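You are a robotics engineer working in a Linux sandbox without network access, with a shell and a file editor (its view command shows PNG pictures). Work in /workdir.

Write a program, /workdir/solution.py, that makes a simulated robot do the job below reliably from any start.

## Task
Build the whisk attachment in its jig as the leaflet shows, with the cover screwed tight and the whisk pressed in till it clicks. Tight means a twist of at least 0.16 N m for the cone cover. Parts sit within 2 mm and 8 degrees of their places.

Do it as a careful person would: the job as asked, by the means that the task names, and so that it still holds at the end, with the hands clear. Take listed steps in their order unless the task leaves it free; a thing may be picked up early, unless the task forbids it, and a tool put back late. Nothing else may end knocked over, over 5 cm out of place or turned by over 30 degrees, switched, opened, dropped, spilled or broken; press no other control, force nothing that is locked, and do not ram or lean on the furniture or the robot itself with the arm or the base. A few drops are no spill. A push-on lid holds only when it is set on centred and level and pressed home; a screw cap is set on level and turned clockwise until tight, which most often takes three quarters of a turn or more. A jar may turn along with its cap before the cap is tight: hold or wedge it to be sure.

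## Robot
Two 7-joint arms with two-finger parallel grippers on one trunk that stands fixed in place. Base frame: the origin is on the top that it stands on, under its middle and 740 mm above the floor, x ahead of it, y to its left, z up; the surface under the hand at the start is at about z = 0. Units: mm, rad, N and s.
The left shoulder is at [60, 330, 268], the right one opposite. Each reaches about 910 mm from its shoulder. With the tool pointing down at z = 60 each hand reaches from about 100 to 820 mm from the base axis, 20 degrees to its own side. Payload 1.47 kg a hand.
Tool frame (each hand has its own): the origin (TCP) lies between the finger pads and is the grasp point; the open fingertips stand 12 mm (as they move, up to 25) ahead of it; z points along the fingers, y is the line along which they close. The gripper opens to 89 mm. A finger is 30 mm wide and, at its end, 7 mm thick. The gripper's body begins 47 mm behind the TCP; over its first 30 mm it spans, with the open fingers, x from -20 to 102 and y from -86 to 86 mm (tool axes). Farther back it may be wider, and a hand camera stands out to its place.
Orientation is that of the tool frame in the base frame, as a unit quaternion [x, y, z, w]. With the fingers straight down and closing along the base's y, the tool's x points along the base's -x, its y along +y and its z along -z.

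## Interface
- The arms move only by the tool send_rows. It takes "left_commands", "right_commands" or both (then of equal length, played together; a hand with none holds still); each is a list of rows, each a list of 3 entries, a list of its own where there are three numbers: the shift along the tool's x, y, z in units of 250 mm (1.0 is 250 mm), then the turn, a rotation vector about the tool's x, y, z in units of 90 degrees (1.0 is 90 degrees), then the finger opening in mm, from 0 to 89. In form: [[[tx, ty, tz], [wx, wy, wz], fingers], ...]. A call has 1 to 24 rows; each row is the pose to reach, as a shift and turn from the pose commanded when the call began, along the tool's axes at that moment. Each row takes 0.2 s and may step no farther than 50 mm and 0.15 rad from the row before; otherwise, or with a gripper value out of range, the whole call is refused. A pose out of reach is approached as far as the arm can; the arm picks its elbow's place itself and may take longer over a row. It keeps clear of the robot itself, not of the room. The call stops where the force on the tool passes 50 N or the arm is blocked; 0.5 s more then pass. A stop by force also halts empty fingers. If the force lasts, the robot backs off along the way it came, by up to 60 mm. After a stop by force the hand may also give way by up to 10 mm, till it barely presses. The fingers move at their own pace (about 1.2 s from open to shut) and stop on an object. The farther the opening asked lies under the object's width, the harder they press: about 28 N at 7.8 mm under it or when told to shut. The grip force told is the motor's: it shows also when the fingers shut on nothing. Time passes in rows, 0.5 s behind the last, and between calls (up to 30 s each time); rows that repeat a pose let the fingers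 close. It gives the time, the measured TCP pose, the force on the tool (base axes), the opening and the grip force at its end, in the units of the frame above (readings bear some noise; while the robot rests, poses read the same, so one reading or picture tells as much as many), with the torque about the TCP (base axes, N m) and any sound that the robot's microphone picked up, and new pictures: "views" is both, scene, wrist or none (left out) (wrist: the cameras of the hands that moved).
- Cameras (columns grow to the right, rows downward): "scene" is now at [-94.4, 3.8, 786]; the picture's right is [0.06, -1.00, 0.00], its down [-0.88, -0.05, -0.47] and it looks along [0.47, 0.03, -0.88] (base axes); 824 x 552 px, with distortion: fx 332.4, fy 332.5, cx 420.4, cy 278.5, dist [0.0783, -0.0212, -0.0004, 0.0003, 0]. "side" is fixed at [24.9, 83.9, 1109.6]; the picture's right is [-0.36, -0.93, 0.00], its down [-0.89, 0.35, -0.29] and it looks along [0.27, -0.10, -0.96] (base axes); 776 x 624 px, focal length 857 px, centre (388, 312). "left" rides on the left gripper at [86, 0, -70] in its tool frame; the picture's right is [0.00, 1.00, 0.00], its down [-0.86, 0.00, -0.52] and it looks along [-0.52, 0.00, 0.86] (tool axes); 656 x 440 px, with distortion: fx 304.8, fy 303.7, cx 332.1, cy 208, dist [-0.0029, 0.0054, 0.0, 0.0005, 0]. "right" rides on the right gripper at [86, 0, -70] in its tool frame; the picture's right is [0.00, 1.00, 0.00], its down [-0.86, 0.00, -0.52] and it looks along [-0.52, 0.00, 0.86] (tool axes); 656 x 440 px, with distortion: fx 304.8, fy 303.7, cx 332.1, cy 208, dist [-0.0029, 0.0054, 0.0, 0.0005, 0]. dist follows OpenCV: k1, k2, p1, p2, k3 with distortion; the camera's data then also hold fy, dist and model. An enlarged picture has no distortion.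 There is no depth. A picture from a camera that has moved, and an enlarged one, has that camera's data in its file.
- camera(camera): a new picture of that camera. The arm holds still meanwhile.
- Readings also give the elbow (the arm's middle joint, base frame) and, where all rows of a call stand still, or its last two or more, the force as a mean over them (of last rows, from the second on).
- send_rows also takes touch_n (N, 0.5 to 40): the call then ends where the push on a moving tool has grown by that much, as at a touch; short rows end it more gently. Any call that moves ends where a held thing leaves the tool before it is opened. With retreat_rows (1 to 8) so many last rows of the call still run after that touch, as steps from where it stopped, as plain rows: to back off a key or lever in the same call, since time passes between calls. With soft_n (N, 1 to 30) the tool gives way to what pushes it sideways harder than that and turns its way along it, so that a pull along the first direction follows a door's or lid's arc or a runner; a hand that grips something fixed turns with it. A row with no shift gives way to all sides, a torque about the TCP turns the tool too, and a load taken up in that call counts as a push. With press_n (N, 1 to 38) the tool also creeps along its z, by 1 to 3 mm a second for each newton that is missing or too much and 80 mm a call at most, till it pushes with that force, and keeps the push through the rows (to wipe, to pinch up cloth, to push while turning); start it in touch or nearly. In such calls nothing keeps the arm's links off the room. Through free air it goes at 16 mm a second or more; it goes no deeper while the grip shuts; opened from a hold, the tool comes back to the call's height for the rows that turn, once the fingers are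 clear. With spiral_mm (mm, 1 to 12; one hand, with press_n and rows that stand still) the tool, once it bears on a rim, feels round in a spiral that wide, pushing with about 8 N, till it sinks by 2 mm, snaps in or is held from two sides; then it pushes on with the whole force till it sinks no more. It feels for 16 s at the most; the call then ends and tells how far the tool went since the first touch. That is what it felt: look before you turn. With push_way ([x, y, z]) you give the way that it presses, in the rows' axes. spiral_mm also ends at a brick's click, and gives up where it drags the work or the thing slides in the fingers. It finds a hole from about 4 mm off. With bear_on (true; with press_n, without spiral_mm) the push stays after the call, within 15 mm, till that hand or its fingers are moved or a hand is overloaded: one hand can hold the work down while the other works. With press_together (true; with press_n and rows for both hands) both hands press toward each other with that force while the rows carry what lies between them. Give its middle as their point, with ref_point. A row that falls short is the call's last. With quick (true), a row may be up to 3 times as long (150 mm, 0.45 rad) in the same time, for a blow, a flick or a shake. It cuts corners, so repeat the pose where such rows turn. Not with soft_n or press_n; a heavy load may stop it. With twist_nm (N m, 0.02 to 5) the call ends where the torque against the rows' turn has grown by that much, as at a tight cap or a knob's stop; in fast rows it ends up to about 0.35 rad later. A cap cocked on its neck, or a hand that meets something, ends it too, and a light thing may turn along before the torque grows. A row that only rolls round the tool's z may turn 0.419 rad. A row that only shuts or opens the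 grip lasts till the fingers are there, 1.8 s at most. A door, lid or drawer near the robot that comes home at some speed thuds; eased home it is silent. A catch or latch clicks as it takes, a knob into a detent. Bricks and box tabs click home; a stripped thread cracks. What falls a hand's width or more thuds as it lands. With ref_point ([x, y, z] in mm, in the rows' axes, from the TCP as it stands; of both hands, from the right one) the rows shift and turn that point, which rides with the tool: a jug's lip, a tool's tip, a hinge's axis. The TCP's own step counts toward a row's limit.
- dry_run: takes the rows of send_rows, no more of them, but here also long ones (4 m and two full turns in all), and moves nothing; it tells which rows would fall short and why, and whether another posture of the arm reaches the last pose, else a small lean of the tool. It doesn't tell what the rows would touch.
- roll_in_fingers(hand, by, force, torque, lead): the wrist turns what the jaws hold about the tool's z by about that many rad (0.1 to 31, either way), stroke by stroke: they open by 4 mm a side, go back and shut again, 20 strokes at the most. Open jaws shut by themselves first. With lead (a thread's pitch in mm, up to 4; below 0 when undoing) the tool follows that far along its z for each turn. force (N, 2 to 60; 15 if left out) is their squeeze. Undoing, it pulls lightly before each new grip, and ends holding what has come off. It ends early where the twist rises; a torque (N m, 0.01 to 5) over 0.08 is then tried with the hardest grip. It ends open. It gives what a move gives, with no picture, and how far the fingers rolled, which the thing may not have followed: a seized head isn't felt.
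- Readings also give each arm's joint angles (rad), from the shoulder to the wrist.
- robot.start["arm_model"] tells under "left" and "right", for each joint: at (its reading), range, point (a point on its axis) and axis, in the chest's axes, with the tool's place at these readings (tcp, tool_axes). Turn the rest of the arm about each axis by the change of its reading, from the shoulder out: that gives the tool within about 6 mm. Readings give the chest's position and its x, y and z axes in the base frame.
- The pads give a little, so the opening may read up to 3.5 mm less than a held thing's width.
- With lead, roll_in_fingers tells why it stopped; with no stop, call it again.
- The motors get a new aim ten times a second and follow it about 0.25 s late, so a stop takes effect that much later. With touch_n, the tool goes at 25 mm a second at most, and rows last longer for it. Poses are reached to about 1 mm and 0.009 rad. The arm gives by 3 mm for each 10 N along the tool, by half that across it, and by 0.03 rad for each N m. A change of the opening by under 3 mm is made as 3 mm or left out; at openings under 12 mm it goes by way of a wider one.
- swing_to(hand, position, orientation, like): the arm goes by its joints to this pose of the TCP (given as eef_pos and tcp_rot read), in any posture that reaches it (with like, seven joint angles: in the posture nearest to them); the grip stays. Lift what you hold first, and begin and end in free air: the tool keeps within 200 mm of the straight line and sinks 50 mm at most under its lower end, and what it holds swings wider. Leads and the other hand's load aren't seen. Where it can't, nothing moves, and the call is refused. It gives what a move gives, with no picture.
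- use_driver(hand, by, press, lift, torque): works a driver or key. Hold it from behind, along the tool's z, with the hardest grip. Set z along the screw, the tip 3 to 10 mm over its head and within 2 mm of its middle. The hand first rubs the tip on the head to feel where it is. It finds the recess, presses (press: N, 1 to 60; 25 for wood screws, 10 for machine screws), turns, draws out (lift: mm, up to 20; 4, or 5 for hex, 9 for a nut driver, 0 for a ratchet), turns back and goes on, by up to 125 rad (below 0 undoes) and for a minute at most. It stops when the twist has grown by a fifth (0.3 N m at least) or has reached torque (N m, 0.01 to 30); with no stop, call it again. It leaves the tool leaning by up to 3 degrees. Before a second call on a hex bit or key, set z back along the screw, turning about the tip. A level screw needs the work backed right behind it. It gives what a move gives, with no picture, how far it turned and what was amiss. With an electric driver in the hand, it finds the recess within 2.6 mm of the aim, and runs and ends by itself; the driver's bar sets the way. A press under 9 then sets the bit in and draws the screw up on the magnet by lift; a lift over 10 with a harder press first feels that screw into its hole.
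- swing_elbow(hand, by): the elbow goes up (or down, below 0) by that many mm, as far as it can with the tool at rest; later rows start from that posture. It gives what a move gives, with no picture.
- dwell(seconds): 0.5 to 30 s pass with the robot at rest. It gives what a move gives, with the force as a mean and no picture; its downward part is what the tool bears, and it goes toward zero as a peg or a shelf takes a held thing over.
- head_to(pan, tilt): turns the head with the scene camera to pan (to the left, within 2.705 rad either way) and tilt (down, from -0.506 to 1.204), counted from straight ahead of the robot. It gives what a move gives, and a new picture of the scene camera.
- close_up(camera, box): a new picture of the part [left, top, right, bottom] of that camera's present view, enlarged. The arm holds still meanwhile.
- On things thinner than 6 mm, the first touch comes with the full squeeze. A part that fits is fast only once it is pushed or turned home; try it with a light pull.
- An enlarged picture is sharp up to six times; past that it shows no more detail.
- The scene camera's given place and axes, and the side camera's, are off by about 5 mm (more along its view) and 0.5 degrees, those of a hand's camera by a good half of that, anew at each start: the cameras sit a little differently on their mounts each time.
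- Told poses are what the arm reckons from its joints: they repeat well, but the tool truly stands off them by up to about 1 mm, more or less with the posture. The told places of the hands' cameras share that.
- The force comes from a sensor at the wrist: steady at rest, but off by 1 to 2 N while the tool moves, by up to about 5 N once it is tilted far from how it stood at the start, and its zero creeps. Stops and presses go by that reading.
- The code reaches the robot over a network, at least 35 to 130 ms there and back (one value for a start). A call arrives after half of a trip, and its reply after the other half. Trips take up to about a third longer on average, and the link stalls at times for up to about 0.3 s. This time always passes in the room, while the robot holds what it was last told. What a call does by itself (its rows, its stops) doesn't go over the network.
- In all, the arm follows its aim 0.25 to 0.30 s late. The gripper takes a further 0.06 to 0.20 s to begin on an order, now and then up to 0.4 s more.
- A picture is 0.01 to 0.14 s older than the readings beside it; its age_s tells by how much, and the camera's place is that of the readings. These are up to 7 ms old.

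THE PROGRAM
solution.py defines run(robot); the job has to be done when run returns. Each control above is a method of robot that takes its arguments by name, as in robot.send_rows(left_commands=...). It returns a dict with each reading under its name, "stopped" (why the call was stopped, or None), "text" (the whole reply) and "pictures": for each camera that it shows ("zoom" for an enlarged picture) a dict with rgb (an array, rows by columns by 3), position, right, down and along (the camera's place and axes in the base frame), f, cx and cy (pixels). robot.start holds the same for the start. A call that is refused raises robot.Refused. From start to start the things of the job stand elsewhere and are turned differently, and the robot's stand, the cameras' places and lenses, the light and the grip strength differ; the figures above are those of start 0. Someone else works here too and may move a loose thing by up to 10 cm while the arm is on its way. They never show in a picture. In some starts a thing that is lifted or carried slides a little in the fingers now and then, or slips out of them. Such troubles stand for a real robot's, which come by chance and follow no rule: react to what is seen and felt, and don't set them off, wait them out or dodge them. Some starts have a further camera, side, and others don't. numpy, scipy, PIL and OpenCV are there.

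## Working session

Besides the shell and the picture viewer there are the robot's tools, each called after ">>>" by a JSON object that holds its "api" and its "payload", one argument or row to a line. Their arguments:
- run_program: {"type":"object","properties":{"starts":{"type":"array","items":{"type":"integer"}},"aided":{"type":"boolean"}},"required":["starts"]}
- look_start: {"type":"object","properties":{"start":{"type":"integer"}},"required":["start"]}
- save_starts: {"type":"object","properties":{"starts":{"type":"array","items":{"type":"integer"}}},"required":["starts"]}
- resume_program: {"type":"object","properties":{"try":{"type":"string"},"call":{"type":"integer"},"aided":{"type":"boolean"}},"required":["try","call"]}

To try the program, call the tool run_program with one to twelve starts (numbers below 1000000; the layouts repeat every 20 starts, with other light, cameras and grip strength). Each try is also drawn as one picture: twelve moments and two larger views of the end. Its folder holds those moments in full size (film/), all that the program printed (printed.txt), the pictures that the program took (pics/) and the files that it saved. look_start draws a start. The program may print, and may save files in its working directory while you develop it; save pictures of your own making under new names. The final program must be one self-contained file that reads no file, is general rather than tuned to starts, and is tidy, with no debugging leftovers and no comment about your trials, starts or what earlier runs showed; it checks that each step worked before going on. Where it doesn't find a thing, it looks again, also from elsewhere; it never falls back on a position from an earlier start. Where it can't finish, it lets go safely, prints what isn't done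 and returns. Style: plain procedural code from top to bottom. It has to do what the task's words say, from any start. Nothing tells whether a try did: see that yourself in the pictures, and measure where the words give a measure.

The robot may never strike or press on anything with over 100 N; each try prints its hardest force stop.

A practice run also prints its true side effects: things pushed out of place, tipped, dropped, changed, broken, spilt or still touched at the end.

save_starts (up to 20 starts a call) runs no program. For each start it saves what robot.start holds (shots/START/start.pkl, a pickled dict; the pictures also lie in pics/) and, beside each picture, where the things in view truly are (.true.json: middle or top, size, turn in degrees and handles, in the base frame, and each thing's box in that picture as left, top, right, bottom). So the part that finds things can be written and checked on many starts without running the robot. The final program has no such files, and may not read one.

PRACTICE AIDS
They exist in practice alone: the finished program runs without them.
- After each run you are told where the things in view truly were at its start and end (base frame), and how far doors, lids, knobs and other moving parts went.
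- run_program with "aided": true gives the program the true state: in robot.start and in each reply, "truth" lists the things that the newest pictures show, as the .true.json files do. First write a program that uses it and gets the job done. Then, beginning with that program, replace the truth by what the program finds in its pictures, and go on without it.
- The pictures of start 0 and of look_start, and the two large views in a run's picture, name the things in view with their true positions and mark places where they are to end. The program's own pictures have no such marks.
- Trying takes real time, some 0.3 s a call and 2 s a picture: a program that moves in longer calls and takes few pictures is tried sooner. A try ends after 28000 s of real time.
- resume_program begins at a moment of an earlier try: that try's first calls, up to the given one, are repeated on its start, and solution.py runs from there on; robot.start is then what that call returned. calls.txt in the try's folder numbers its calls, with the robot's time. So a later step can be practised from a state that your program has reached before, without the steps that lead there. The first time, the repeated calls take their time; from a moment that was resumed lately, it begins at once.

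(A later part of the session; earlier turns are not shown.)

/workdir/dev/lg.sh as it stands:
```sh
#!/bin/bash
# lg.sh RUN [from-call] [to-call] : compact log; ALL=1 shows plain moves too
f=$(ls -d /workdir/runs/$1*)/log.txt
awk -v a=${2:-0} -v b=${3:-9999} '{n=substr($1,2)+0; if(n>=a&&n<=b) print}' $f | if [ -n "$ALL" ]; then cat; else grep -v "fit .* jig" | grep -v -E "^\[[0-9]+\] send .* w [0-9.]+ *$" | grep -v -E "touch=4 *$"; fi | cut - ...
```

>>> {"api": "run_program", "payload": {
  "starts": [204,205,207,210,211,214,215,216,218,219]
}}

```text
start 204: the program ran to its end; ended at 959 s after 393 calls; force stops 0; side effects: none; picture: runs/048_start204/film.png
truly, at the start (base frame, mm): gearbox cup middle [347.0, 149.0, 12.0], turned 20.0 degrees; wide bush middle [79.0, -54.0, 4.0], turned 122.0 degrees; sun pinion middle [486.0, 22.0, 15.0], turned 110.0 degrees; planet carrier middle [189.0, 107.0, 11.0], turned 114.0 degrees; planet gear middle [460.0, 90.0, 5.0], turned -77.0 degrees; planet gear middle [481.0, -44.0, 5.0], turned -23.0 degrees; planet gear middle [240.0, 78.0, 5.0], turned 87.0 degrees; ring gear middle [347.0, 235.0, 9.0], turned 41.0 degrees; output spindle middle [508.0, -326.0, 20.0], turned -31.0 degrees; spacer middle [184.0, -185.0, 4.0], turned 111.0 degrees; spindle bearing middle [560.0, -259.0, 4.0], turned -54.0 degrees; cone cover middle [244.0, 341.0, 26.0], turned -173.0 degrees; splash seal middle [269.0, 22.0, 4.0], turned -100.0 degrees; balloon whisk middle [405.0, -142.0, 15.0], turned 137.0 degrees; whisk holder middle [431.0, -222.0, 8.0], turned -88.0 degrees; leaflet middle [624.0, 20.0, 133.0], turned -90.0 degrees
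truly, at the end (base frame, mm): gearbox cup middle [380.0, 0.0, 20.0], turned 91.0 degrees; wide bush middle [379.0, 0.0, 28.0], turned -163.0 degrees; sun pinion middle [379.0, -1.0, 32.0], turned 103.0 degrees; planet carrier middle [379.0, -1.0, 40.0], turned 111.0 degrees; planet gear middle [381.0, 12.0, 42.0], turned -62.0 degrees; planet gear middle [519.0, 94.0, 6.0], turned 42.0 degrees; planet gear middle [389.0, -9.0, 42.0], turned 58.0 degrees; ring gear middle [347.0, 235.0, 9.0], turned 41.0 degrees; output spindle middle [508.0, -326.0, 20.0], turned -31.0 degrees; spacer middle [184.0, -185.0, 4.0], turned 111.0 degrees; spindle bearing middle [560.0, -259.0, 4.0], turned -54.0 degrees; cone cover middle [244.0, 341.0, 26.0], turned -173.0 degrees; splash seal middle [269.0, 22.0, 4.0], turned -100.0 degrees; balloon whisk middle [277.0, -98.0, 15.0], turned -115.0 degrees; leaflet middle [625.0, 20.0, 133.0], turned -90.0 degrees; whisk holder middle [431.0, -222.0, 8.0], turned -88.0 degrees
Looking again: the bush slipped out of the fingers
Looking again: the planet slipped out of the fingers
Looking again: no hand reaches the planet
Looking again: the fingers have no room at the planet
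Looking again: the fingers didn't get down to the planet
Looking again: the fingers have no room at the planet
Looking again: the fingers didn't get down to the planet
GAVE UP

start 205: the program ran to its end; ended at 1591 s after 594 calls; force stops 0; side effects: wg planet2 is still touched; picture: runs/048_start205/film.png
truly, at the start (base frame, mm): gearbox cup middle [149.0, 31.0, 12.0], turned 2.0 degrees; wide bush middle [229.0, 178.0, 4.0], turned -176.0 degrees; sun pinion middle [334.0, -347.0, 15.0], turned 149.0 degrees; planet carrier middle [151.0, -128.0, 11.0], turned 30.0 degrees; planet gear middle [437.0, -343.0, 5.0], turned -62.0 degrees; planet gear middle [518.0, -266.0, 5.0], turned -175.0 degrees; planet gear middle [452.0, -375.0, 5.0], turned 90.0 degrees; ring gear middle [252.0, -14.0, 9.0], turned 172.0 degrees; output spindle middle [637.0, -396.0, 20.0], turned -33.0 degrees; spacer middle [255.0, -323.0, 4.0], turned 112.0 degrees; spindle bearing middle [338.0, -255.0, 4.0], turned -112.0 degrees; cone cover middle [232.0, -162.0, 26.0], turned 126.0 degrees; splash seal middle [304.0, 20.0, 4.0], turned 31.0 degrees; balloon whisk middle [342.0, -483.0, 15.0], turned -177.0 degrees; leaflet middle [555.0, 39.0, 133.0], turned -41.0 degrees; whisk holder middle [601.0, -247.0, 8.0], turned -45.0 degrees
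truly, at the end (base frame, mm): gearbox cup middle [410.0, -156.0, 20.0], turned -44.0 degrees; wide bush middle [410.0, -156.0, 28.0], turned -19.0 degrees; sun pinion middle [410.0, -156.0, 32.0], turned -49.0 degrees; planet carrier middle [409.0, -156.0, 40.0], turned 92.0 degrees; planet gear middle [396.0, -156.0, 42.0], turned 8.0 degrees; planet gear middle [415.0, -144.0, 42.0], turned -162.0 degrees; planet gear middle [415.0, -144.0, 63.0], turned -151.0 degrees; ring gear middle [252.0, -14.0, 9.0], turned 172.0 degrees; output spindle middle [637.0, -396.0, 20.0], turned -33.0 degrees; spacer middle [255.0, -323.0, 4.0], turned 112.0 degrees; spindle bearing middle [338.0, -255.0, 4.0], turned -112.0 degrees; cone cover middle [232.0, -162.0, 26.0], turned 126.0 degrees; splash seal middle [304.0, 20.0, 4.0], turned 31.0 degrees; balloon whisk middle [342.0, -483.0, 15.0], turned -177.0 degrees; leaflet middle [555.0, 39.0, 133.0], turned -41.0 degrees; whisk holder middle [601.0, -247.0, 8.0], turned -45.0 degrees
Looking again: the carrier slipped out of the fingers
Looking again: the planet slipped out of the fingers
Looking again: the planet doesn't go in
Looking again: the planet doesn't go in
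Looking again: the planet doesn't go in
Looking again: the planet doesn't go in
Looking again: the planet doesn't go in
Looking again: the planet doesn't go in
Looking again: the planet doesn't go in
GAVE UP

start 207: the program ran to its end; ended at 1016 s after 533 calls; force stops 0; side effects: none; picture: runs/048_start207/film.png
truly, at the start (base frame, mm): gearbox cup middle [144.0, 9.0, 12.0], turned -132.0 degrees; wide bush middle [345.0, 181.0, 4.0], turned 10.0 degrees; sun pinion middle [81.0, -252.0, 15.0], turned -54.0 degrees; planet carrier middle [352.0, 411.0, 11.0], turned 175.0 degrees; planet gear middle [223.0, -229.0, 5.0], turned 69.0 degrees; planet gear middle [264.0, -214.0, 5.0], turned -78.0 degrees; planet gear middle [416.0, -76.0, 5.0], turned -66.0 degrees; ring gear middle [407.0, 124.0, 9.0], turned -4.0 degrees; output spindle middle [214.0, 114.0, 20.0], turned 85.0 degrees; spacer middle [233.0, -161.0, 4.0], turned -36.0 degrees; spindle bearing middle [181.0, -277.0, 4.0], turned -35.0 degrees; cone cover middle [297.0, 278.0, 26.0], turned 100.0 degrees; splash seal middle [235.0, -25.0, 4.0], turned -90.0 degrees; balloon whisk middle [343.0, -307.0, 15.0], turned 20.0 degrees; whisk holder middle [400.0, -200.0, 8.0], turned -90.0 degrees; leaflet middle [574.0, 20.0, 133.0], turned -90.0 degrees
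truly, at the end (base frame, mm): gearbox cup middle [330.0, 0.0, 20.0], turned 89.0 degrees; wide bush middle [330.0, 0.0, 28.0], turned 21.0 degrees; sun pinion middle [330.0, 0.0, 32.0], turned -10.0 degrees; planet carrier middle [330.0, -1.0, 40.0], turned 171.0 degrees; planet gear middle [328.0, -14.0, 42.0], turned 120.0 degrees; planet gear middle [320.0, 8.0, 42.0], turned -26.0 degrees; planet gear middle [343.0, 4.0, 42.0], turned -53.0 degrees; ring gear middle [330.0, -1.0, 38.0], turned 1.0 degrees; output spindle middle [331.0, 0.0, 67.0], turned 52.0 degrees; spacer middle [331.0, -1.0, 59.0], turned -35.0 degrees; spindle bearing middle [330.0, 0.0, 67.0], turned 33.0 degrees; cone cover middle [330.0, 0.0, 50.0], turned 155.0 degrees; splash seal middle [330.0, 0.0, 80.0], turned -80.0 degrees; balloon whisk middle [331.0, 0.0, 154.0], turned -86.0 degrees; whisk holder middle [400.0, -200.0, 8.0], turned -90.0 degrees
Looking again: the cup slipped out of the fingers
Looking again: the bush slipped out of the fingers
Looking again: the sun pinion slipped out of the fingers
Looking again: the sun pinion isn't where it was seen
Looking again: the carrier slipped out of the fingers
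Looking again: the bearing slipped out of the fingers
Looking again: the cover slipped out of the fingers
Looking again: the cover isn't to be seen in the fingers
Looking again: the seal isn't to be seen in the fingers
Done: the cover is tight and the whisk has clicked in.

start 210: the program ran to its end; ended at 1066 s after 549 calls; force stops 0; side effects: none; picture: runs/048_start210/film.png
truly, at the start (base frame, mm): gearbox cup middle [399.0, 214.0, 12.0], turned -34.0 degrees; wide bush middle [442.0, 142.0, 4.0], turned 47.0 degrees; sun pinion middle [273.0, -71.0, 15.0], turned 57.0 degrees; planet carrier middle [207.0, -87.0, 11.0], turned 55.0 degrees; planet gear middle [384.0, -241.0, 5.0], turned -5.0 degrees; planet gear middle [332.0, 108.0, 5.0], turned -155.0 degrees; planet gear middle [481.0, 52.0, 5.0], turned -88.0 degrees; ring gear middle [169.0, -3.0, 9.0], turned -115.0 degrees; output spindle middle [214.0, 217.0, 20.0], turned 97.0 degrees; spacer middle [229.0, 107.0, 4.0], turned 29.0 degrees; spindle bearing middle [359.0, -331.0, 4.0], turned 94.0 degrees; cone cover middle [294.0, 189.0, 26.0], turned 48.0 degrees; splash seal middle [351.0, 355.0, 4.0], turned 8.0 degrees; balloon whisk middle [399.0, -85.0, 15.0], turned -103.0 degrees; leaflet middle [615.0, 8.0, 133.0], turned -90.0 degrees; whisk holder middle [450.0, -200.0, 8.0], turned -90.0 degrees
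truly, at the end (base frame, mm): gearbox cup middle [380.0, 0.0, 20.0], turned -91.0 degrees; wide bush middle [380.0, 0.0, 28.0], turned 48.0 degrees; sun pinion middle [380.0, 0.0, 32.0], turned 48.0 degrees; planet carrier middle [380.0, 0.0, 40.0], turned 55.0 degrees; planet gear middle [379.0, -13.0, 42.0], turned -59.0 degrees; planet gear middle [391.0, 6.0, 42.0], turned -125.0 degrees; planet gear middle [369.0, 7.0, 42.0], turned -142.0 degrees; ring gear middle [380.0, 0.0, 38.0], turned -111.0 degrees; output spindle middle [380.0, 0.0, 67.0], turned 55.0 degrees; spacer middle [380.0, 0.0, 59.0], turned 57.0 degrees; spindle bearing middle [380.0, 0.0, 67.0], turned 103.0 degrees; cone cover middle [380.0, 0.0, 50.0], turned 62.0 degrees; splash seal middle [379.0, 0.0, 80.0], turned 1.0 degrees; balloon whisk middle [380.0, 0.0, 154.0], turned -48.0 degrees; whisk holder middle [450.0, -200.0, 8.0], turned -90.0 degrees
Looking again: the cup isn't where it was seen
Looking again: the cup slipped out of the fingers
Looking again: the bush has tipped in the fingers
Looking again: the fingers didn't get down to the planet
Looking again: the fingers didn't get down to the planet
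Looking again: the planet slipped out of the fingers
Looking again: the ring gear slipped out of the fingers
Looking again: the spacer slipped out of the fingers
Looking again: the bearing slipped out of the fingers
Looking again: the seal isn't to be seen in the fingers
Done: the cover is tight and the whisk has clicked in.

start 211: the program ran to its end; ended at 810 s after 440 calls; force stops 0; side effects: none; picture: runs/048_start211/film.png
truly, at the start (base frame, mm): gearbox cup middle [273.0, 295.0, 12.0], turned -11.0 degrees; wide bush middle [374.0, 271.0, 4.0], turned -61.0 degrees; sun pinion middle [119.0, -210.0, 15.0], turned 61.0 degrees; planet carrier middle [316.0, 75.0, 11.0], turned 154.0 degrees; planet gear middle [460.0, -35.0, 5.0], turned 164.0 degrees; planet gear middle [231.0, -87.0, 5.0], turned -111.0 degrees; planet gear middle [480.0, -76.0, 5.0], turned 100.0 degrees; ring gear middle [269.0, -12.0, 9.0], turned 99.0 degrees; output spindle middle [353.0, -191.0, 20.0], turned -15.0 degrees; spacer middle [405.0, -144.0, 4.0], turned 74.0 degrees; spindle bearing middle [454.0, -152.0, 4.0], turned 176.0 degrees; cone cover middle [483.0, 291.0, 26.0], turned -123.0 degrees; splash seal middle [345.0, 130.0, 4.0], turned -150.0 degrees; balloon whisk middle [223.0, -182.0, 16.0], turned -158.0 degrees; leaflet middle [631.0, -42.0, 133.0], turned -91.0 degrees; whisk holder middle [450.0, -250.0, 8.0], turned -90.0 degrees
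truly, at the end (base frame, mm): gearbox cup middle [380.0, -50.0, 20.0], turned 89.0 degrees; wide bush middle [380.0, -51.0, 28.0], turned -61.0 degrees; sun pinion middle [380.0, -51.0, 32.0], turned 53.0 degrees; planet carrier middle [380.0, -51.0, 40.0], turned 149.0 degrees; planet gear middle [394.0, -51.0, 42.0], turned 124.0 degrees; planet gear middle [374.0, -62.0, 42.0], turned 91.0 degrees; planet gear middle [374.0, -39.0, 42.0], turned 126.0 degrees; ring gear middle [380.0, -51.0, 38.0], turned 99.0 degrees; output spindle middle [380.0, -51.0, 67.0], turned 29.0 degrees; spacer middle [380.0, -51.0, 59.0], turned 44.0 degrees; spindle bearing middle [380.0, -51.0, 67.0], turned -139.0 degrees; cone cover middle [380.0, -50.0, 50.0], turned -123.0 degrees; splash seal middle [380.0, -51.0, 80.0], turned -140.0 degrees; balloon whisk middle [380.0, -51.0, 154.0], turned -51.0 degrees; whisk holder middle [450.0, -250.0, 8.0], turned -90.0 degrees
Looking again: the sun pinion slipped out of the fingers
Looking again: the planet slipped out of the fingers
Looking again: the fingers have no room at the planet
Looking again: the ring gear slipped out of the fingers
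Looking again: the spindle slipped out of the fingers
Done: the cover is tight and the whisk has clicked in.

start 214: the program ran to its end; ended at 1083 s after 566 calls; force stops 0; side effects: none; picture: runs/048_start214/film.png
truly, at the start (base frame, mm): gearbox cup middle [176.0, 250.0, 12.0], turned 146.0 degrees; wide bush middle [181.0, 58.0, 4.0], turned 45.0 degrees; sun pinion middle [128.0, -9.0, 15.0], turned -111.0 degrees; planet carrier middle [81.0, 36.0, 11.0], turned -174.0 degrees; planet gear middle [389.0, 21.0, 5.0], turned -18.0 degrees; planet gear middle [159.0, -194.0, 5.0], turned -16.0 degrees; planet gear middle [196.0, -138.0, 5.0], turned -69.0 degrees; ring gear middle [244.0, 337.0, 9.0], turned 73.0 degrees; output spindle middle [243.0, 118.0, 20.0], turned 85.0 degrees; spacer middle [134.0, 51.0, 4.0], turned 23.0 degrees; spindle bearing middle [100.0, -183.0, 4.0], turned 157.0 degrees; cone cover middle [368.0, 287.0, 26.0], turned 89.0 degrees; splash seal middle [352.0, 104.0, 4.0], turned 125.0 degrees; balloon whisk middle [389.0, -48.0, 15.0], turned -2.0 degrees; leaflet middle [527.0, 32.0, 133.0], turned -91.0 degrees; whisk holder middle [350.0, -200.0, 8.0], turned -90.0 degrees
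truly, at the end (base frame, mm): gearbox cup middle [280.0, 0.0, 20.0], turned 90.0 degrees; wide bush middle [280.0, -1.0, 28.0], turned 43.0 degrees; sun pinion middle [280.0, -1.0, 32.0], turned -104.0 degrees; planet carrier middle [280.0, -1.0, 40.0], turned 22.0 degrees; planet gear middle [272.0, -11.0, 42.0], turned -26.0 degrees; planet gear middle [293.0, -3.0, 42.0], turned -38.0 degrees; planet gear middle [275.0, 11.0, 42.0], turned -59.0 degrees; ring gear middle [280.0, -1.0, 38.0], turned 74.0 degrees; output spindle middle [280.0, -1.0, 67.0], turned 21.0 degrees; spacer middle [280.0, -1.0, 59.0], turned -28.0 degrees; spindle bearing middle [280.0, -1.0, 67.0], turned -177.0 degrees; cone cover middle [280.0, 0.0, 50.0], turned 109.0 degrees; splash seal middle [280.0, -1.0, 80.0], turned 3.0 degrees; balloon whisk middle [280.0, -1.0, 154.0], turned -33.0 degrees; whisk holder middle [350.0, -200.0, 8.0], turned -90.0 degrees
Looking again: the cup slipped out of the fingers
Looking again: the sun pinion slipped out of the fingers
Looking again: the fingers didn't get down to the planet
Looking again: the planet isn't where it was seen
Looking again: the planet slipped out of the fingers
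Looking again: the ring gear slipped out of the fingers
Looking again: the seal isn't to be seen in the fingers
Done: the cover is tight and the whisk has clicked in.

start 215: the program ran to its end; ended at 625 s after 336 calls; force stops 0; side effects: none; picture: runs/048_start215/film.png
truly, at the start (base frame, mm): gearbox cup middle [351.0, 101.0, 12.0], turned 154.0 degrees; wide bush middle [145.0, 89.0, 4.0], turned -46.0 degrees; sun pinion middle [271.0, -238.0, 15.0], turned 42.0 degrees; planet carrier middle [200.0, 250.0, 11.0], turned 133.0 degrees; planet gear middle [301.0, -139.0, 5.0], turned 143.0 degrees; planet gear middle [471.0, -60.0, 5.0], turned -102.0 degrees; planet gear middle [346.0, -167.0, 5.0], turned 151.0 degrees; ring gear middle [222.0, -60.0, 9.0], turned 168.0 degrees; output spindle middle [379.0, -334.0, 20.0], turned 61.0 degrees; spacer middle [277.0, 17.0, 4.0], turned -161.0 degrees; spindle bearing middle [263.0, -353.0, 4.0], turned -143.0 degrees; cone cover middle [336.0, 288.0, 26.0], turned -143.0 degrees; splash seal middle [331.0, 206.0, 4.0], turned -157.0 degrees; balloon whisk middle [480.0, -424.0, 15.0], turned 44.0 degrees; leaflet middle [623.0, -76.0, 133.0], turned -87.0 degrees; whisk holder middle [450.0, -250.0, 8.0], turned -90.0 degrees
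truly, at the end (base frame, mm): gearbox cup middle [380.0, -50.0, 20.0], turned 91.0 degrees; wide bush middle [380.0, -50.0, 28.0], turned -3.0 degrees; sun pinion middle [380.0, -50.0, 32.0], turned 46.0 degrees; planet carrier middle [380.0, -51.0, 40.0], turned -171.0 degrees; planet gear middle [368.0, -45.0, 42.0], turned 116.0 degrees; planet gear middle [390.0, -42.0, 42.0], turned -82.0 degrees; planet gear middle [382.0, -64.0, 42.0], turned 153.0 degrees; ring gear middle [380.0, -51.0, 38.0], turned 169.0 degrees; output spindle middle [380.0, -50.0, 67.0], turned 69.0 degrees; spacer middle [380.0, -50.0, 59.0], turned -149.0 degrees; spindle bearing middle [380.0, -50.0, 67.0], turned -128.0 degrees; cone cover middle [380.0, -50.0, 50.0], turned -135.0 degrees; splash seal middle [380.0, -50.0, 80.0], turned -161.0 degrees; balloon whisk middle [380.0, -50.0, 154.0], turned -98.0 degrees; whisk holder middle [450.0, -250.0, 8.0], turned -90.0 degrees
Looking again: the cup slipped out of the fingers
Looking again: the bearing slipped out of the fingers
Done: the cover is tight and the whisk has clicked in.

start 216: the program ran to its end; ended at 703 s after 392 calls; force stops 0; side effects: none; picture: runs/048_start216/film.png
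truly, at the start (base frame, mm): gearbox cup middle [265.0, -36.0, 12.0], turned 15.0 degrees; wide bush middle [96.0, 48.0, 4.0], turned 72.0 degrees; sun pinion middle [474.0, -211.0, 15.0], turned 65.0 degrees; planet carrier middle [299.0, 303.0, 11.0], turned 46.0 degrees; planet gear middle [173.0, 252.0, 5.0], turned -61.0 degrees; planet gear middle [356.0, -45.0, 5.0], turned -104.0 degrees; planet gear middle [420.0, -265.0, 5.0], turned -93.0 degrees; ring gear middle [271.0, 474.0, 9.0], turned -54.0 degrees; output spindle middle [164.0, 87.0, 20.0], turned -17.0 degrees; spacer middle [242.0, 55.0, 4.0], turned -122.0 degrees; spindle bearing middle [227.0, -311.0, 4.0], turned 111.0 degrees; cone cover middle [250.0, 230.0, 26.0], turned 2.0 degrees; splash seal middle [379.0, 150.0, 4.0], turned -144.0 degrees; balloon whisk middle [267.0, -202.0, 16.0], turned -156.0 degrees; whisk holder middle [400.0, -150.0, 8.0], turned -90.0 degrees; leaflet middle [566.0, 77.0, 133.0], turned -90.0 degrees
truly, at the end (base frame, mm): gearbox cup middle [330.0, 50.0, 20.0], turned -90.0 degrees; wide bush middle [330.0, 50.0, 28.0], turned 13.0 degrees; sun pinion middle [331.0, 50.0, 32.0], turned 69.0 degrees; planet carrier middle [330.0, 50.0, 40.0], turned 45.0 degrees; planet gear middle [321.0, 59.0, 42.0], turned -75.0 degrees; planet gear middle [343.0, 54.0, 42.0], turned 116.0 degrees; planet gear middle [327.0, 37.0, 42.0], turned -125.0 degrees; ring gear middle [330.0, 50.0, 38.0], turned -70.0 degrees; output spindle middle [330.0, 50.0, 67.0], turned 46.0 degrees; spacer middle [330.0, 50.0, 59.0], turned -128.0 degrees; spindle bearing middle [330.0, 50.0, 67.0], turned 142.0 degrees; cone cover middle [330.0, 50.0, 50.0], turned 11.0 degrees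; splash seal middle [330.0, 50.0, 80.0], turned -129.0 degrees; balloon whisk middle [330.0, 50.0, 154.0], turned 92.0 degrees; whisk holder middle [400.0, -150.0, 8.0], turned -90.0 degrees
Looking again: the bush slipped out of the fingers
Looking again: the planet slipped out of the fingers
Looking again: the bearing slipped out of the fingers
Done: the cover is tight and the whisk has clicked in.

start 218: the program ran to its end; ended at 949 s after 505 calls; force stops 0; side effects: none; picture: runs/048_start218/film.png
truly, at the start (base frame, mm): gearbox cup middle [436.0, 118.0, 12.0], turned -160.0 degrees; wide bush middle [340.0, -185.0, 4.0], turned 43.0 degrees; sun pinion middle [456.0, -92.0, 15.0], turned -46.0 degrees; planet carrier middle [346.0, 117.0, 11.0], turned 64.0 degrees; planet gear middle [201.0, 77.0, 5.0], turned -55.0 degrees; planet gear middle [265.0, 22.0, 5.0], turned 112.0 degrees; planet gear middle [376.0, -123.0, 5.0], turned 91.0 degrees; ring gear middle [320.0, 397.0, 9.0], turned 143.0 degrees; output spindle middle [276.0, -100.0, 20.0], turned 86.0 degrees; spacer middle [230.0, -47.0, 4.0], turned -106.0 degrees; spindle bearing middle [490.0, -10.0, 4.0], turned -85.0 degrees; cone cover middle [298.0, 235.0, 26.0], turned -150.0 degrees; splash seal middle [282.0, 61.0, 4.0], turned 25.0 degrees; balloon whisk middle [265.0, -365.0, 15.0], turned -106.0 degrees; whisk holder middle [450.0, -200.0, 8.0], turned -90.0 degrees; leaflet middle [628.0, 17.0, 133.0], turned -89.0 degrees
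truly, at the end (base frame, mm): gearbox cup middle [380.0, 0.0, 20.0], turned -91.0 degrees; wide bush middle [380.0, 0.0, 28.0], turned 52.0 degrees; sun pinion middle [380.0, 0.0, 32.0], turned -55.0 degrees; planet carrier middle [380.0, 0.0, 40.0], turned 37.0 degrees; planet gear middle [375.0, -12.0, 42.0], turned -54.0 degrees; planet gear middle [394.0, 1.0, 42.0], turned -84.0 degrees; planet gear middle [372.0, 11.0, 42.0], turned 91.0 degrees; ring gear middle [380.0, 0.0, 38.0], turned 135.0 degrees; output spindle middle [380.0, -1.0, 67.0], turned 36.0 degrees; spacer middle [380.0, -1.0, 59.0], turned -105.0 degrees; spindle bearing middle [380.0, 0.0, 67.0], turned -61.0 degrees; cone cover middle [380.0, 0.0, 50.0], turned -143.0 degrees; splash seal middle [380.0, 0.0, 80.0], turned -123.0 degrees; balloon whisk middle [380.0, -1.0, 154.0], turned -1.0 degrees; whisk holder middle [450.0, -200.0, 8.0], turned -90.0 degrees
Looking again: the cup slipped out of the fingers
Looking again: the carrier isn't where it was seen
Looking again: the planet slipped out of the fingers
Looking again: the ring gear slipped out of the fingers
Looking again: the spindle slipped out of the fingers
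Looking again: the bearing slipped out of the fingers
Looking again: the seal isn't in its place
Looking again: the seal isn't to be seen in the fingers
Looking again: the whisk slipped out of the fingers
Done: the cover is tight and the whisk has clicked in.

start 219: the program ran to its end; ended at 760 s after 410 calls; force stops 0; side effects: none; picture: runs/048_start219/film.png
truly, at the start (base frame, mm): gearbox cup middle [206.0, 20.0, 12.0], turned 58.0 degrees; wide bush middle [290.0, 299.0, 4.0], turned 14.0 degrees; sun pinion middle [123.0, -88.0, 15.0], turned 79.0 degrees; planet carrier middle [419.0, 163.0, 11.0], turned -106.0 degrees; planet gear middle [281.0, 78.0, 5.0], turned -92.0 degrees; planet gear middle [299.0, -26.0, 5.0], turned -31.0 degrees; planet gear middle [298.0, 39.0, 5.0], turned -43.0 degrees; ring gear middle [358.0, 89.0, 9.0], turned -105.0 degrees; output spindle middle [335.0, -107.0, 20.0], turned 77.0 degrees; spacer middle [220.0, -124.0, 4.0], turned 155.0 degrees; spindle bearing middle [182.0, -54.0, 4.0], turned -18.0 degrees; cone cover middle [206.0, 338.0, 26.0], turned -10.0 degrees; splash seal middle [186.0, 219.0, 4.0], turned 119.0 degrees; balloon whisk middle [148.0, -229.0, 16.0], turned -172.0 degrees; leaflet middle [615.0, -13.0, 133.0], turned -94.0 degrees; whisk holder middle [450.0, -200.0, 8.0], turned -90.0 degrees
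truly, at the end (base frame, mm): gearbox cup middle [380.0, 1.0, 20.0], turned 89.0 degrees; wide bush middle [380.0, 1.0, 28.0], turned 14.0 degrees; sun pinion middle [380.0, 1.0, 32.0], turned 54.0 degrees; planet carrier middle [379.0, 1.0, 40.0], turned -107.0 degrees; planet gear middle [370.0, -8.0, 42.0], turned -113.0 degrees; planet gear middle [376.0, 14.0, 42.0], turned -47.0 degrees; planet gear middle [392.0, -4.0, 42.0], turned -31.0 degrees; ring gear middle [380.0, 1.0, 38.0], turned -109.0 degrees; output spindle middle [380.0, 0.0, 67.0], turned 133.0 degrees; spacer middle [380.0, 0.0, 59.0], turned 109.0 degrees; spindle bearing middle [380.0, 0.0, 67.0], turned 64.0 degrees; cone cover middle [380.0, 1.0, 50.0], turned -90.0 degrees; splash seal middle [379.0, 0.0, 80.0], turned 48.0 degrees; balloon whisk middle [380.0, 0.0, 154.0], turned -90.0 degrees; whisk holder middle [450.0, -200.0, 8.0], turned -90.0 degrees
Looking again: the sun pinion slipped out of the fingers
Looking again: the spacer slipped out of the fingers
Looking again: the bearing slipped out of the fingers
Looking again: the cover slid in the fingers
Looking again: the cover slid in the fingers
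Looking again: the whisk slid in the fingers
Done: the cover is tight and the whisk has clicked in.
```

```bash
cd /workdir; f() { ALL=1 W=260 dev/lg.sh 048_start$1 $2 $3 | sed 's/ q .* g / g /' | grep -v -E "swin|head r" | awk '!/ (srch|fit) [0-9]/ || $NF>0.3' | grep -E " fit |srch|>>|TROU|touch|press|DROP|NOTED" | cut -c1-220; echo; }; grep -E "TROUBLE|DROPPED" runs/048_start205/log.txt | cut -c1-150 | head -5; f 205 100 215
```

```text
[91] DROPPED carrier row 4 of 16 [285.2, -115.0, 88.6] w 0.0 None
[91] TROUBLE the carrier slipped out of the fingers
[129] DROPPED planet row 1 of 5 [419.8, -145.4, 77.4] w 0.0 None
[129] TROUBLE the planet slipped out of the fingers
[180] TROUBLE the planet doesn't go in
[103] NOTED 10s whisk 317 -411 T83; ring gear 253 -14; carrier 242 -111; cover 232 -161; spindle 638 -396; seal 304 21; bearing 339 -255; spacer 256 -324; planet 438 -343; planet 453 -376; planet 519 -266 MISSING []
[103] >> take carrier
[105]   srch 33 carrier 240.4 -110.9 -0.0 y2.8 t0.0 s 1.22
[107] send r 199.6 240.4 -111.3 27.8 y-93.5 l-0.1 F -0.3 0.0 0.1 T 0.0 g 0.0 w 50.3 touch=4 
[108] >> line_up right 0
[110]   fit 34 carrier 434.0 -181.3 58.4 y48.0 t0.7 s 0.89
[110]   fit 35 carrier 434.0 -181.3 58.3 y48.0 t0.7 s 0.89
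[111]   fit 36 bush 410.7 -155.2 24.0 y9.0 t0.0 s 0.79
[113] send r 209.3 411.3 -155.0 57.9 y-48.4 l-0.0 F -0.3 0.0 0.0 T 0.0 g 25.7 w 36.4 touch=7 
[118]   fit 37 carrier 410.8 -154.8 28.9 y48.6 t0.2 s 0.92
[118]   fit 38 carrier 410.8 -154.8 28.9 y48.6 t0.2 s 0.92
[118] >> take planet
[120]   srch 39 planet 518.6 -265.7 0.1 y19.7 t0.0 s 2.02
[122] send r 220.7 518.9 -266.2 31.5 y-46.2 l0.2 F -0.2 0.1 0.3 T 0.0 g 0.0 w 28.1 touch=4 
[123] >> line_up right 0
[125]   fit 40 planet 419.3 -180.5 62.4 y-23.5 t0.2 s 0.84
[126]   fit 41 sun pinion 411.1 -154.5 18.0 y-10.1 t0.0 s 1.0
[126]   fit 42 carrier 410.7 -154.8 29.0 y48.5 t0.0 s 0.9
[126]   fit 43 carrier 410.7 -154.8 29.0 y48.5 t0.1 s 0.9
[129] DROPPED planet row 1 of 5 [419.8, -145.4, 77.4] w 0.0 None
[129] send r 230.7 419.8 -145.4 77.4 y-92.7 l-0.1 F -0.1 0.1 0.1 T -0.01 g 21.2 w 0.0 touch=7 
[129] TROUBLE the planet slipped out of the fingers
[129] >> survey
[142] NOTED 21s whisk 317 -411 T83; ring gear 253 -14; cover 232 -161; spindle 638 -396; seal 304 21; bearing 339 -255; spacer 256 -324; planet 438 -343; planet 453 -376 MISSING ['planet']
[142] >> take planet
[144]   srch 44 planet 437.4 -343.0 0.1 y12.5 t0.0 s 1.96
[146] send r 273.7 437.6 -343.0 30.8 y-56.1 l-0.1 F -0.2 0.0 0.1 T -0.01 g 0.1 w 28.1 touch=4 
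[147] >> line_up right 0
[149]   fit 45 planet 453.9 -148.7 62.8 y61.8 t0.5 s 0.91
[150]   fit 46 sun pinion 411.1 -155.4 17.6 y-10.1 t0.0 s 0.88
[150]   fit 47 carrier 411.0 -155.3 29.0 y48.5 t0.0 s 0.85
[150]   fit 48 carrier 411.0 -155.3 29.0 y48.5 t0.1 s 0.85
[152] send r 282.5 419.9 -144.0 77.5 y-3.0 l-0.3 F -0.6 -0.5 1.2 T 0.0 g 26.2 w 12.8 touch=7 stopped in row 5 (right hand): TOUCH
[153] send r 299.6 419.0 -143.5 76.6 y-4.2 l-0.6 F -0.2 -2.5 9.9 T 0.0 g 25.5 w 12.8 press=8 spira=2 the right tool went since the first touch: [-1.1, 0.4, -0.7]
[154] send r 300.4 419.3 -143.0 76.5 y-2.4 l0.0 F -0.9 -2.7 14.6 T -0.04 g 25.7 w 12.8 touch=7 
[155] >> line_up right 0.7
[157]   fit 49 planet 419.3 -180.6 64.9 y0.9 t0.6 s 0.87
[158]   fit 50 sun pinion 410.0 -154.5 17.8 y2.3 t0.0 s 0.81
[158]   fit 51 carrier 409.7 -154.8 29.2 y68.9 t0.0 s 0.62
[158]   fit 52 carrier 409.7 -154.9 29.1 y179.5 t0.1 s 0.83
[160] send r 309.7 417.0 -143.6 76.7 y-80.9 l-0.0 F -0.3 0.1 0.9 T -0.01 g 25.4 w 12.8 touch=7 stopped in row 5 (right hand): TOUCH
[161] send r 326.9 417.4 -145.7 76.2 y-82.3 l0.1 F 1.1 1.3 5.9 T -0.02 g 26.0 w 12.8 press=8 spira=2 the right tool went since the first touch: [-0.2, -2.4, -0.3]
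[162] send r 328.1 417.0 -145.9 76.4 y-80.3 l0.1 F 0.8 2.2 1.5 T -0.02 g 26.3 w 12.8 touch=7 stopped in row 2 (right hand): TOUCH
[163] >> line_up right -0.6
[165]   fit 53 planet 451.3 -138.2 63.9 y101.7 t0.6 s 0.87
[166]   fit 54 sun pinion 410.0 -156.1 17.8 y13.5 t0.0 s 0.92
[166]   fit 55 carrier 409.9 -156.5 29.2 y178.6 t0.0 s 0.85
[166]   fit 56 carrier 409.9 -156.5 29.2 y178.6 t0.1 s 0.86
[168] send r 337.5 417.6 -144.8 76.3 y-5.0 l-0.2 F -0.8 -0.1 1.3 T -0.01 g 25.9 w 12.8 touch=7 stopped in row 5 (right hand): TOUCH
[169] send r 354.6 415.6 -144.3 76.2 y-6.4 l-0.4 F 1.1 -1.6 8.0 T -0.01 g 25.9 w 12.8 press=8 spira=2 the right tool went since the first touch: [-2.0, 0.2, 0.0]
[170] send r 355.8 414.4 -143.8 76.2 y-4.4 l-0.2 F 0.7 -0.4 2.1 T -0.01 g 25.4 w 12.8 touch=7 stopped in row 2 (right hand): TOUCH
[171] >> line_up right 1.4
[174]   fit 57 planet 383.4 -142.3 62.2 y-93.7 t0.6 s 0.86
[175]   fit 58 sun pinion 409.6 -155.3 18.0 y14.6 t0.0 s 0.86
[175]   fit 59 carrier 409.2 -155.3 29.3 y-162.0 t0.0 s 0.58
[175]   fit 60 carrier 409.2 -155.3 29.2 y-47.5 t0.0 s 0.8
[177] send r 368.8 413.8 -143.2 79.0 y-151.8 l-0.1 F -0.5 -0.2 0.8 T -0.01 g 26.0 w 12.4 touch=7 stopped in row 5 (right hand): TOUCH
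[178] send r 385.8 414.2 -144.3 78.7 y-151.8 l0.6 F -0.4 4.3 8.1 T -0.01 g 25.6 w 12.4 press=8 spira=2 the right tool went since the first touch: [0.4, -1.2, -0.1]
[179] send r 387.0 414.3 -144.3 78.9 y-152.1 l0.1 F -0.9 0.0 1.9 T -0.02 g 26.5 w 12.4 touch=7 stopped in row 2 (right hand): TOUCH
[180] TROUBLE the planet doesn't go in
[180] >> put_down right
[183] send r 394.9 311.2 -200.0 32.1 y-67.6 l-0.8 F -0.9 0.2 1.4 T -0.01 g 25.7 w 12.4 touch=3 stopped in row 8 (right hand): TOUCH
[186] >> survey
[198] NOTED 22s whisk 317 -411 T83; ring gear 253 -14; cover 232 -161; spindle 638 -396; planet 312 -200; seal 304 21; bearing 339 -255; spacer 256 -324; planet 453 -376 MISSING ['planet']
[198] >> take planet
[201]   srch 61 planet 310.9 -200.1 0.0 y23.1 t0.0 s 1.99
[203] send r 445.4 311.3 -200.0 30.7 y-44.8 l0.1 F -0.3 0.0 0.2 T 0.01 g 0.0 w 28.1 touch=4 
[204] >> line_up right 0
[206]   fit 62 planet 425.7 -175.0 63.0 y24.4 t0.2 s 0.9
[207]   fit 63 sun pinion 409.9 -156.2 17.9 y24.2 t0.0 s 0.85
[207]   fit 64 carrier 410.2 -156.7 29.5 y-46.5 t0.1 s 0.85
[207]   fit 65 carrier 410.2 -156.7 29.5 y-46.5 t0.1 s 0.85
[209] send r 453.5 415.7 -143.9 78.7 y-48.8 l0.2 F -0.1 -0.1 0.9 T -0.01 g 26.0 w 12.8 touch=7 stopped in row 5 (right hand): TOUCH
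[210] send r 470.6 414.3 -144.3 78.3 y-50.3 l-0.4 F 1.5 -1.2 10.0 T -0.01 g 25.2 w 12.8 press=8 spira=2 the right tool went since the first touch: [-1.4, -0.3, -0.1]
[211] send r 471.9 414.7 -143.1 78.3 y-47.8 l0.2 F -0.7 0.2 2.2 T -0.01 g 26.2 w 12.8 touch=7 stopped in row 2 (right hand): TOUCH
[212] >> line_up right 0.7
[214]   fit 66 planet 437.1 -170.8 64.2 y42.9 t0.5 s 0.92
[215]   fit 67 sun pinion 409.8 -155.9 17.7 y23.8 t0.0 s 0.87
[215]   fit 68 carrier 408.7 -156.7 29.0 y-47.2 t0.0 s 0.4
[215]   fit 69 carrier 408.6 -156.7 29.1 y-47.1 t0.0 s 0.4
```

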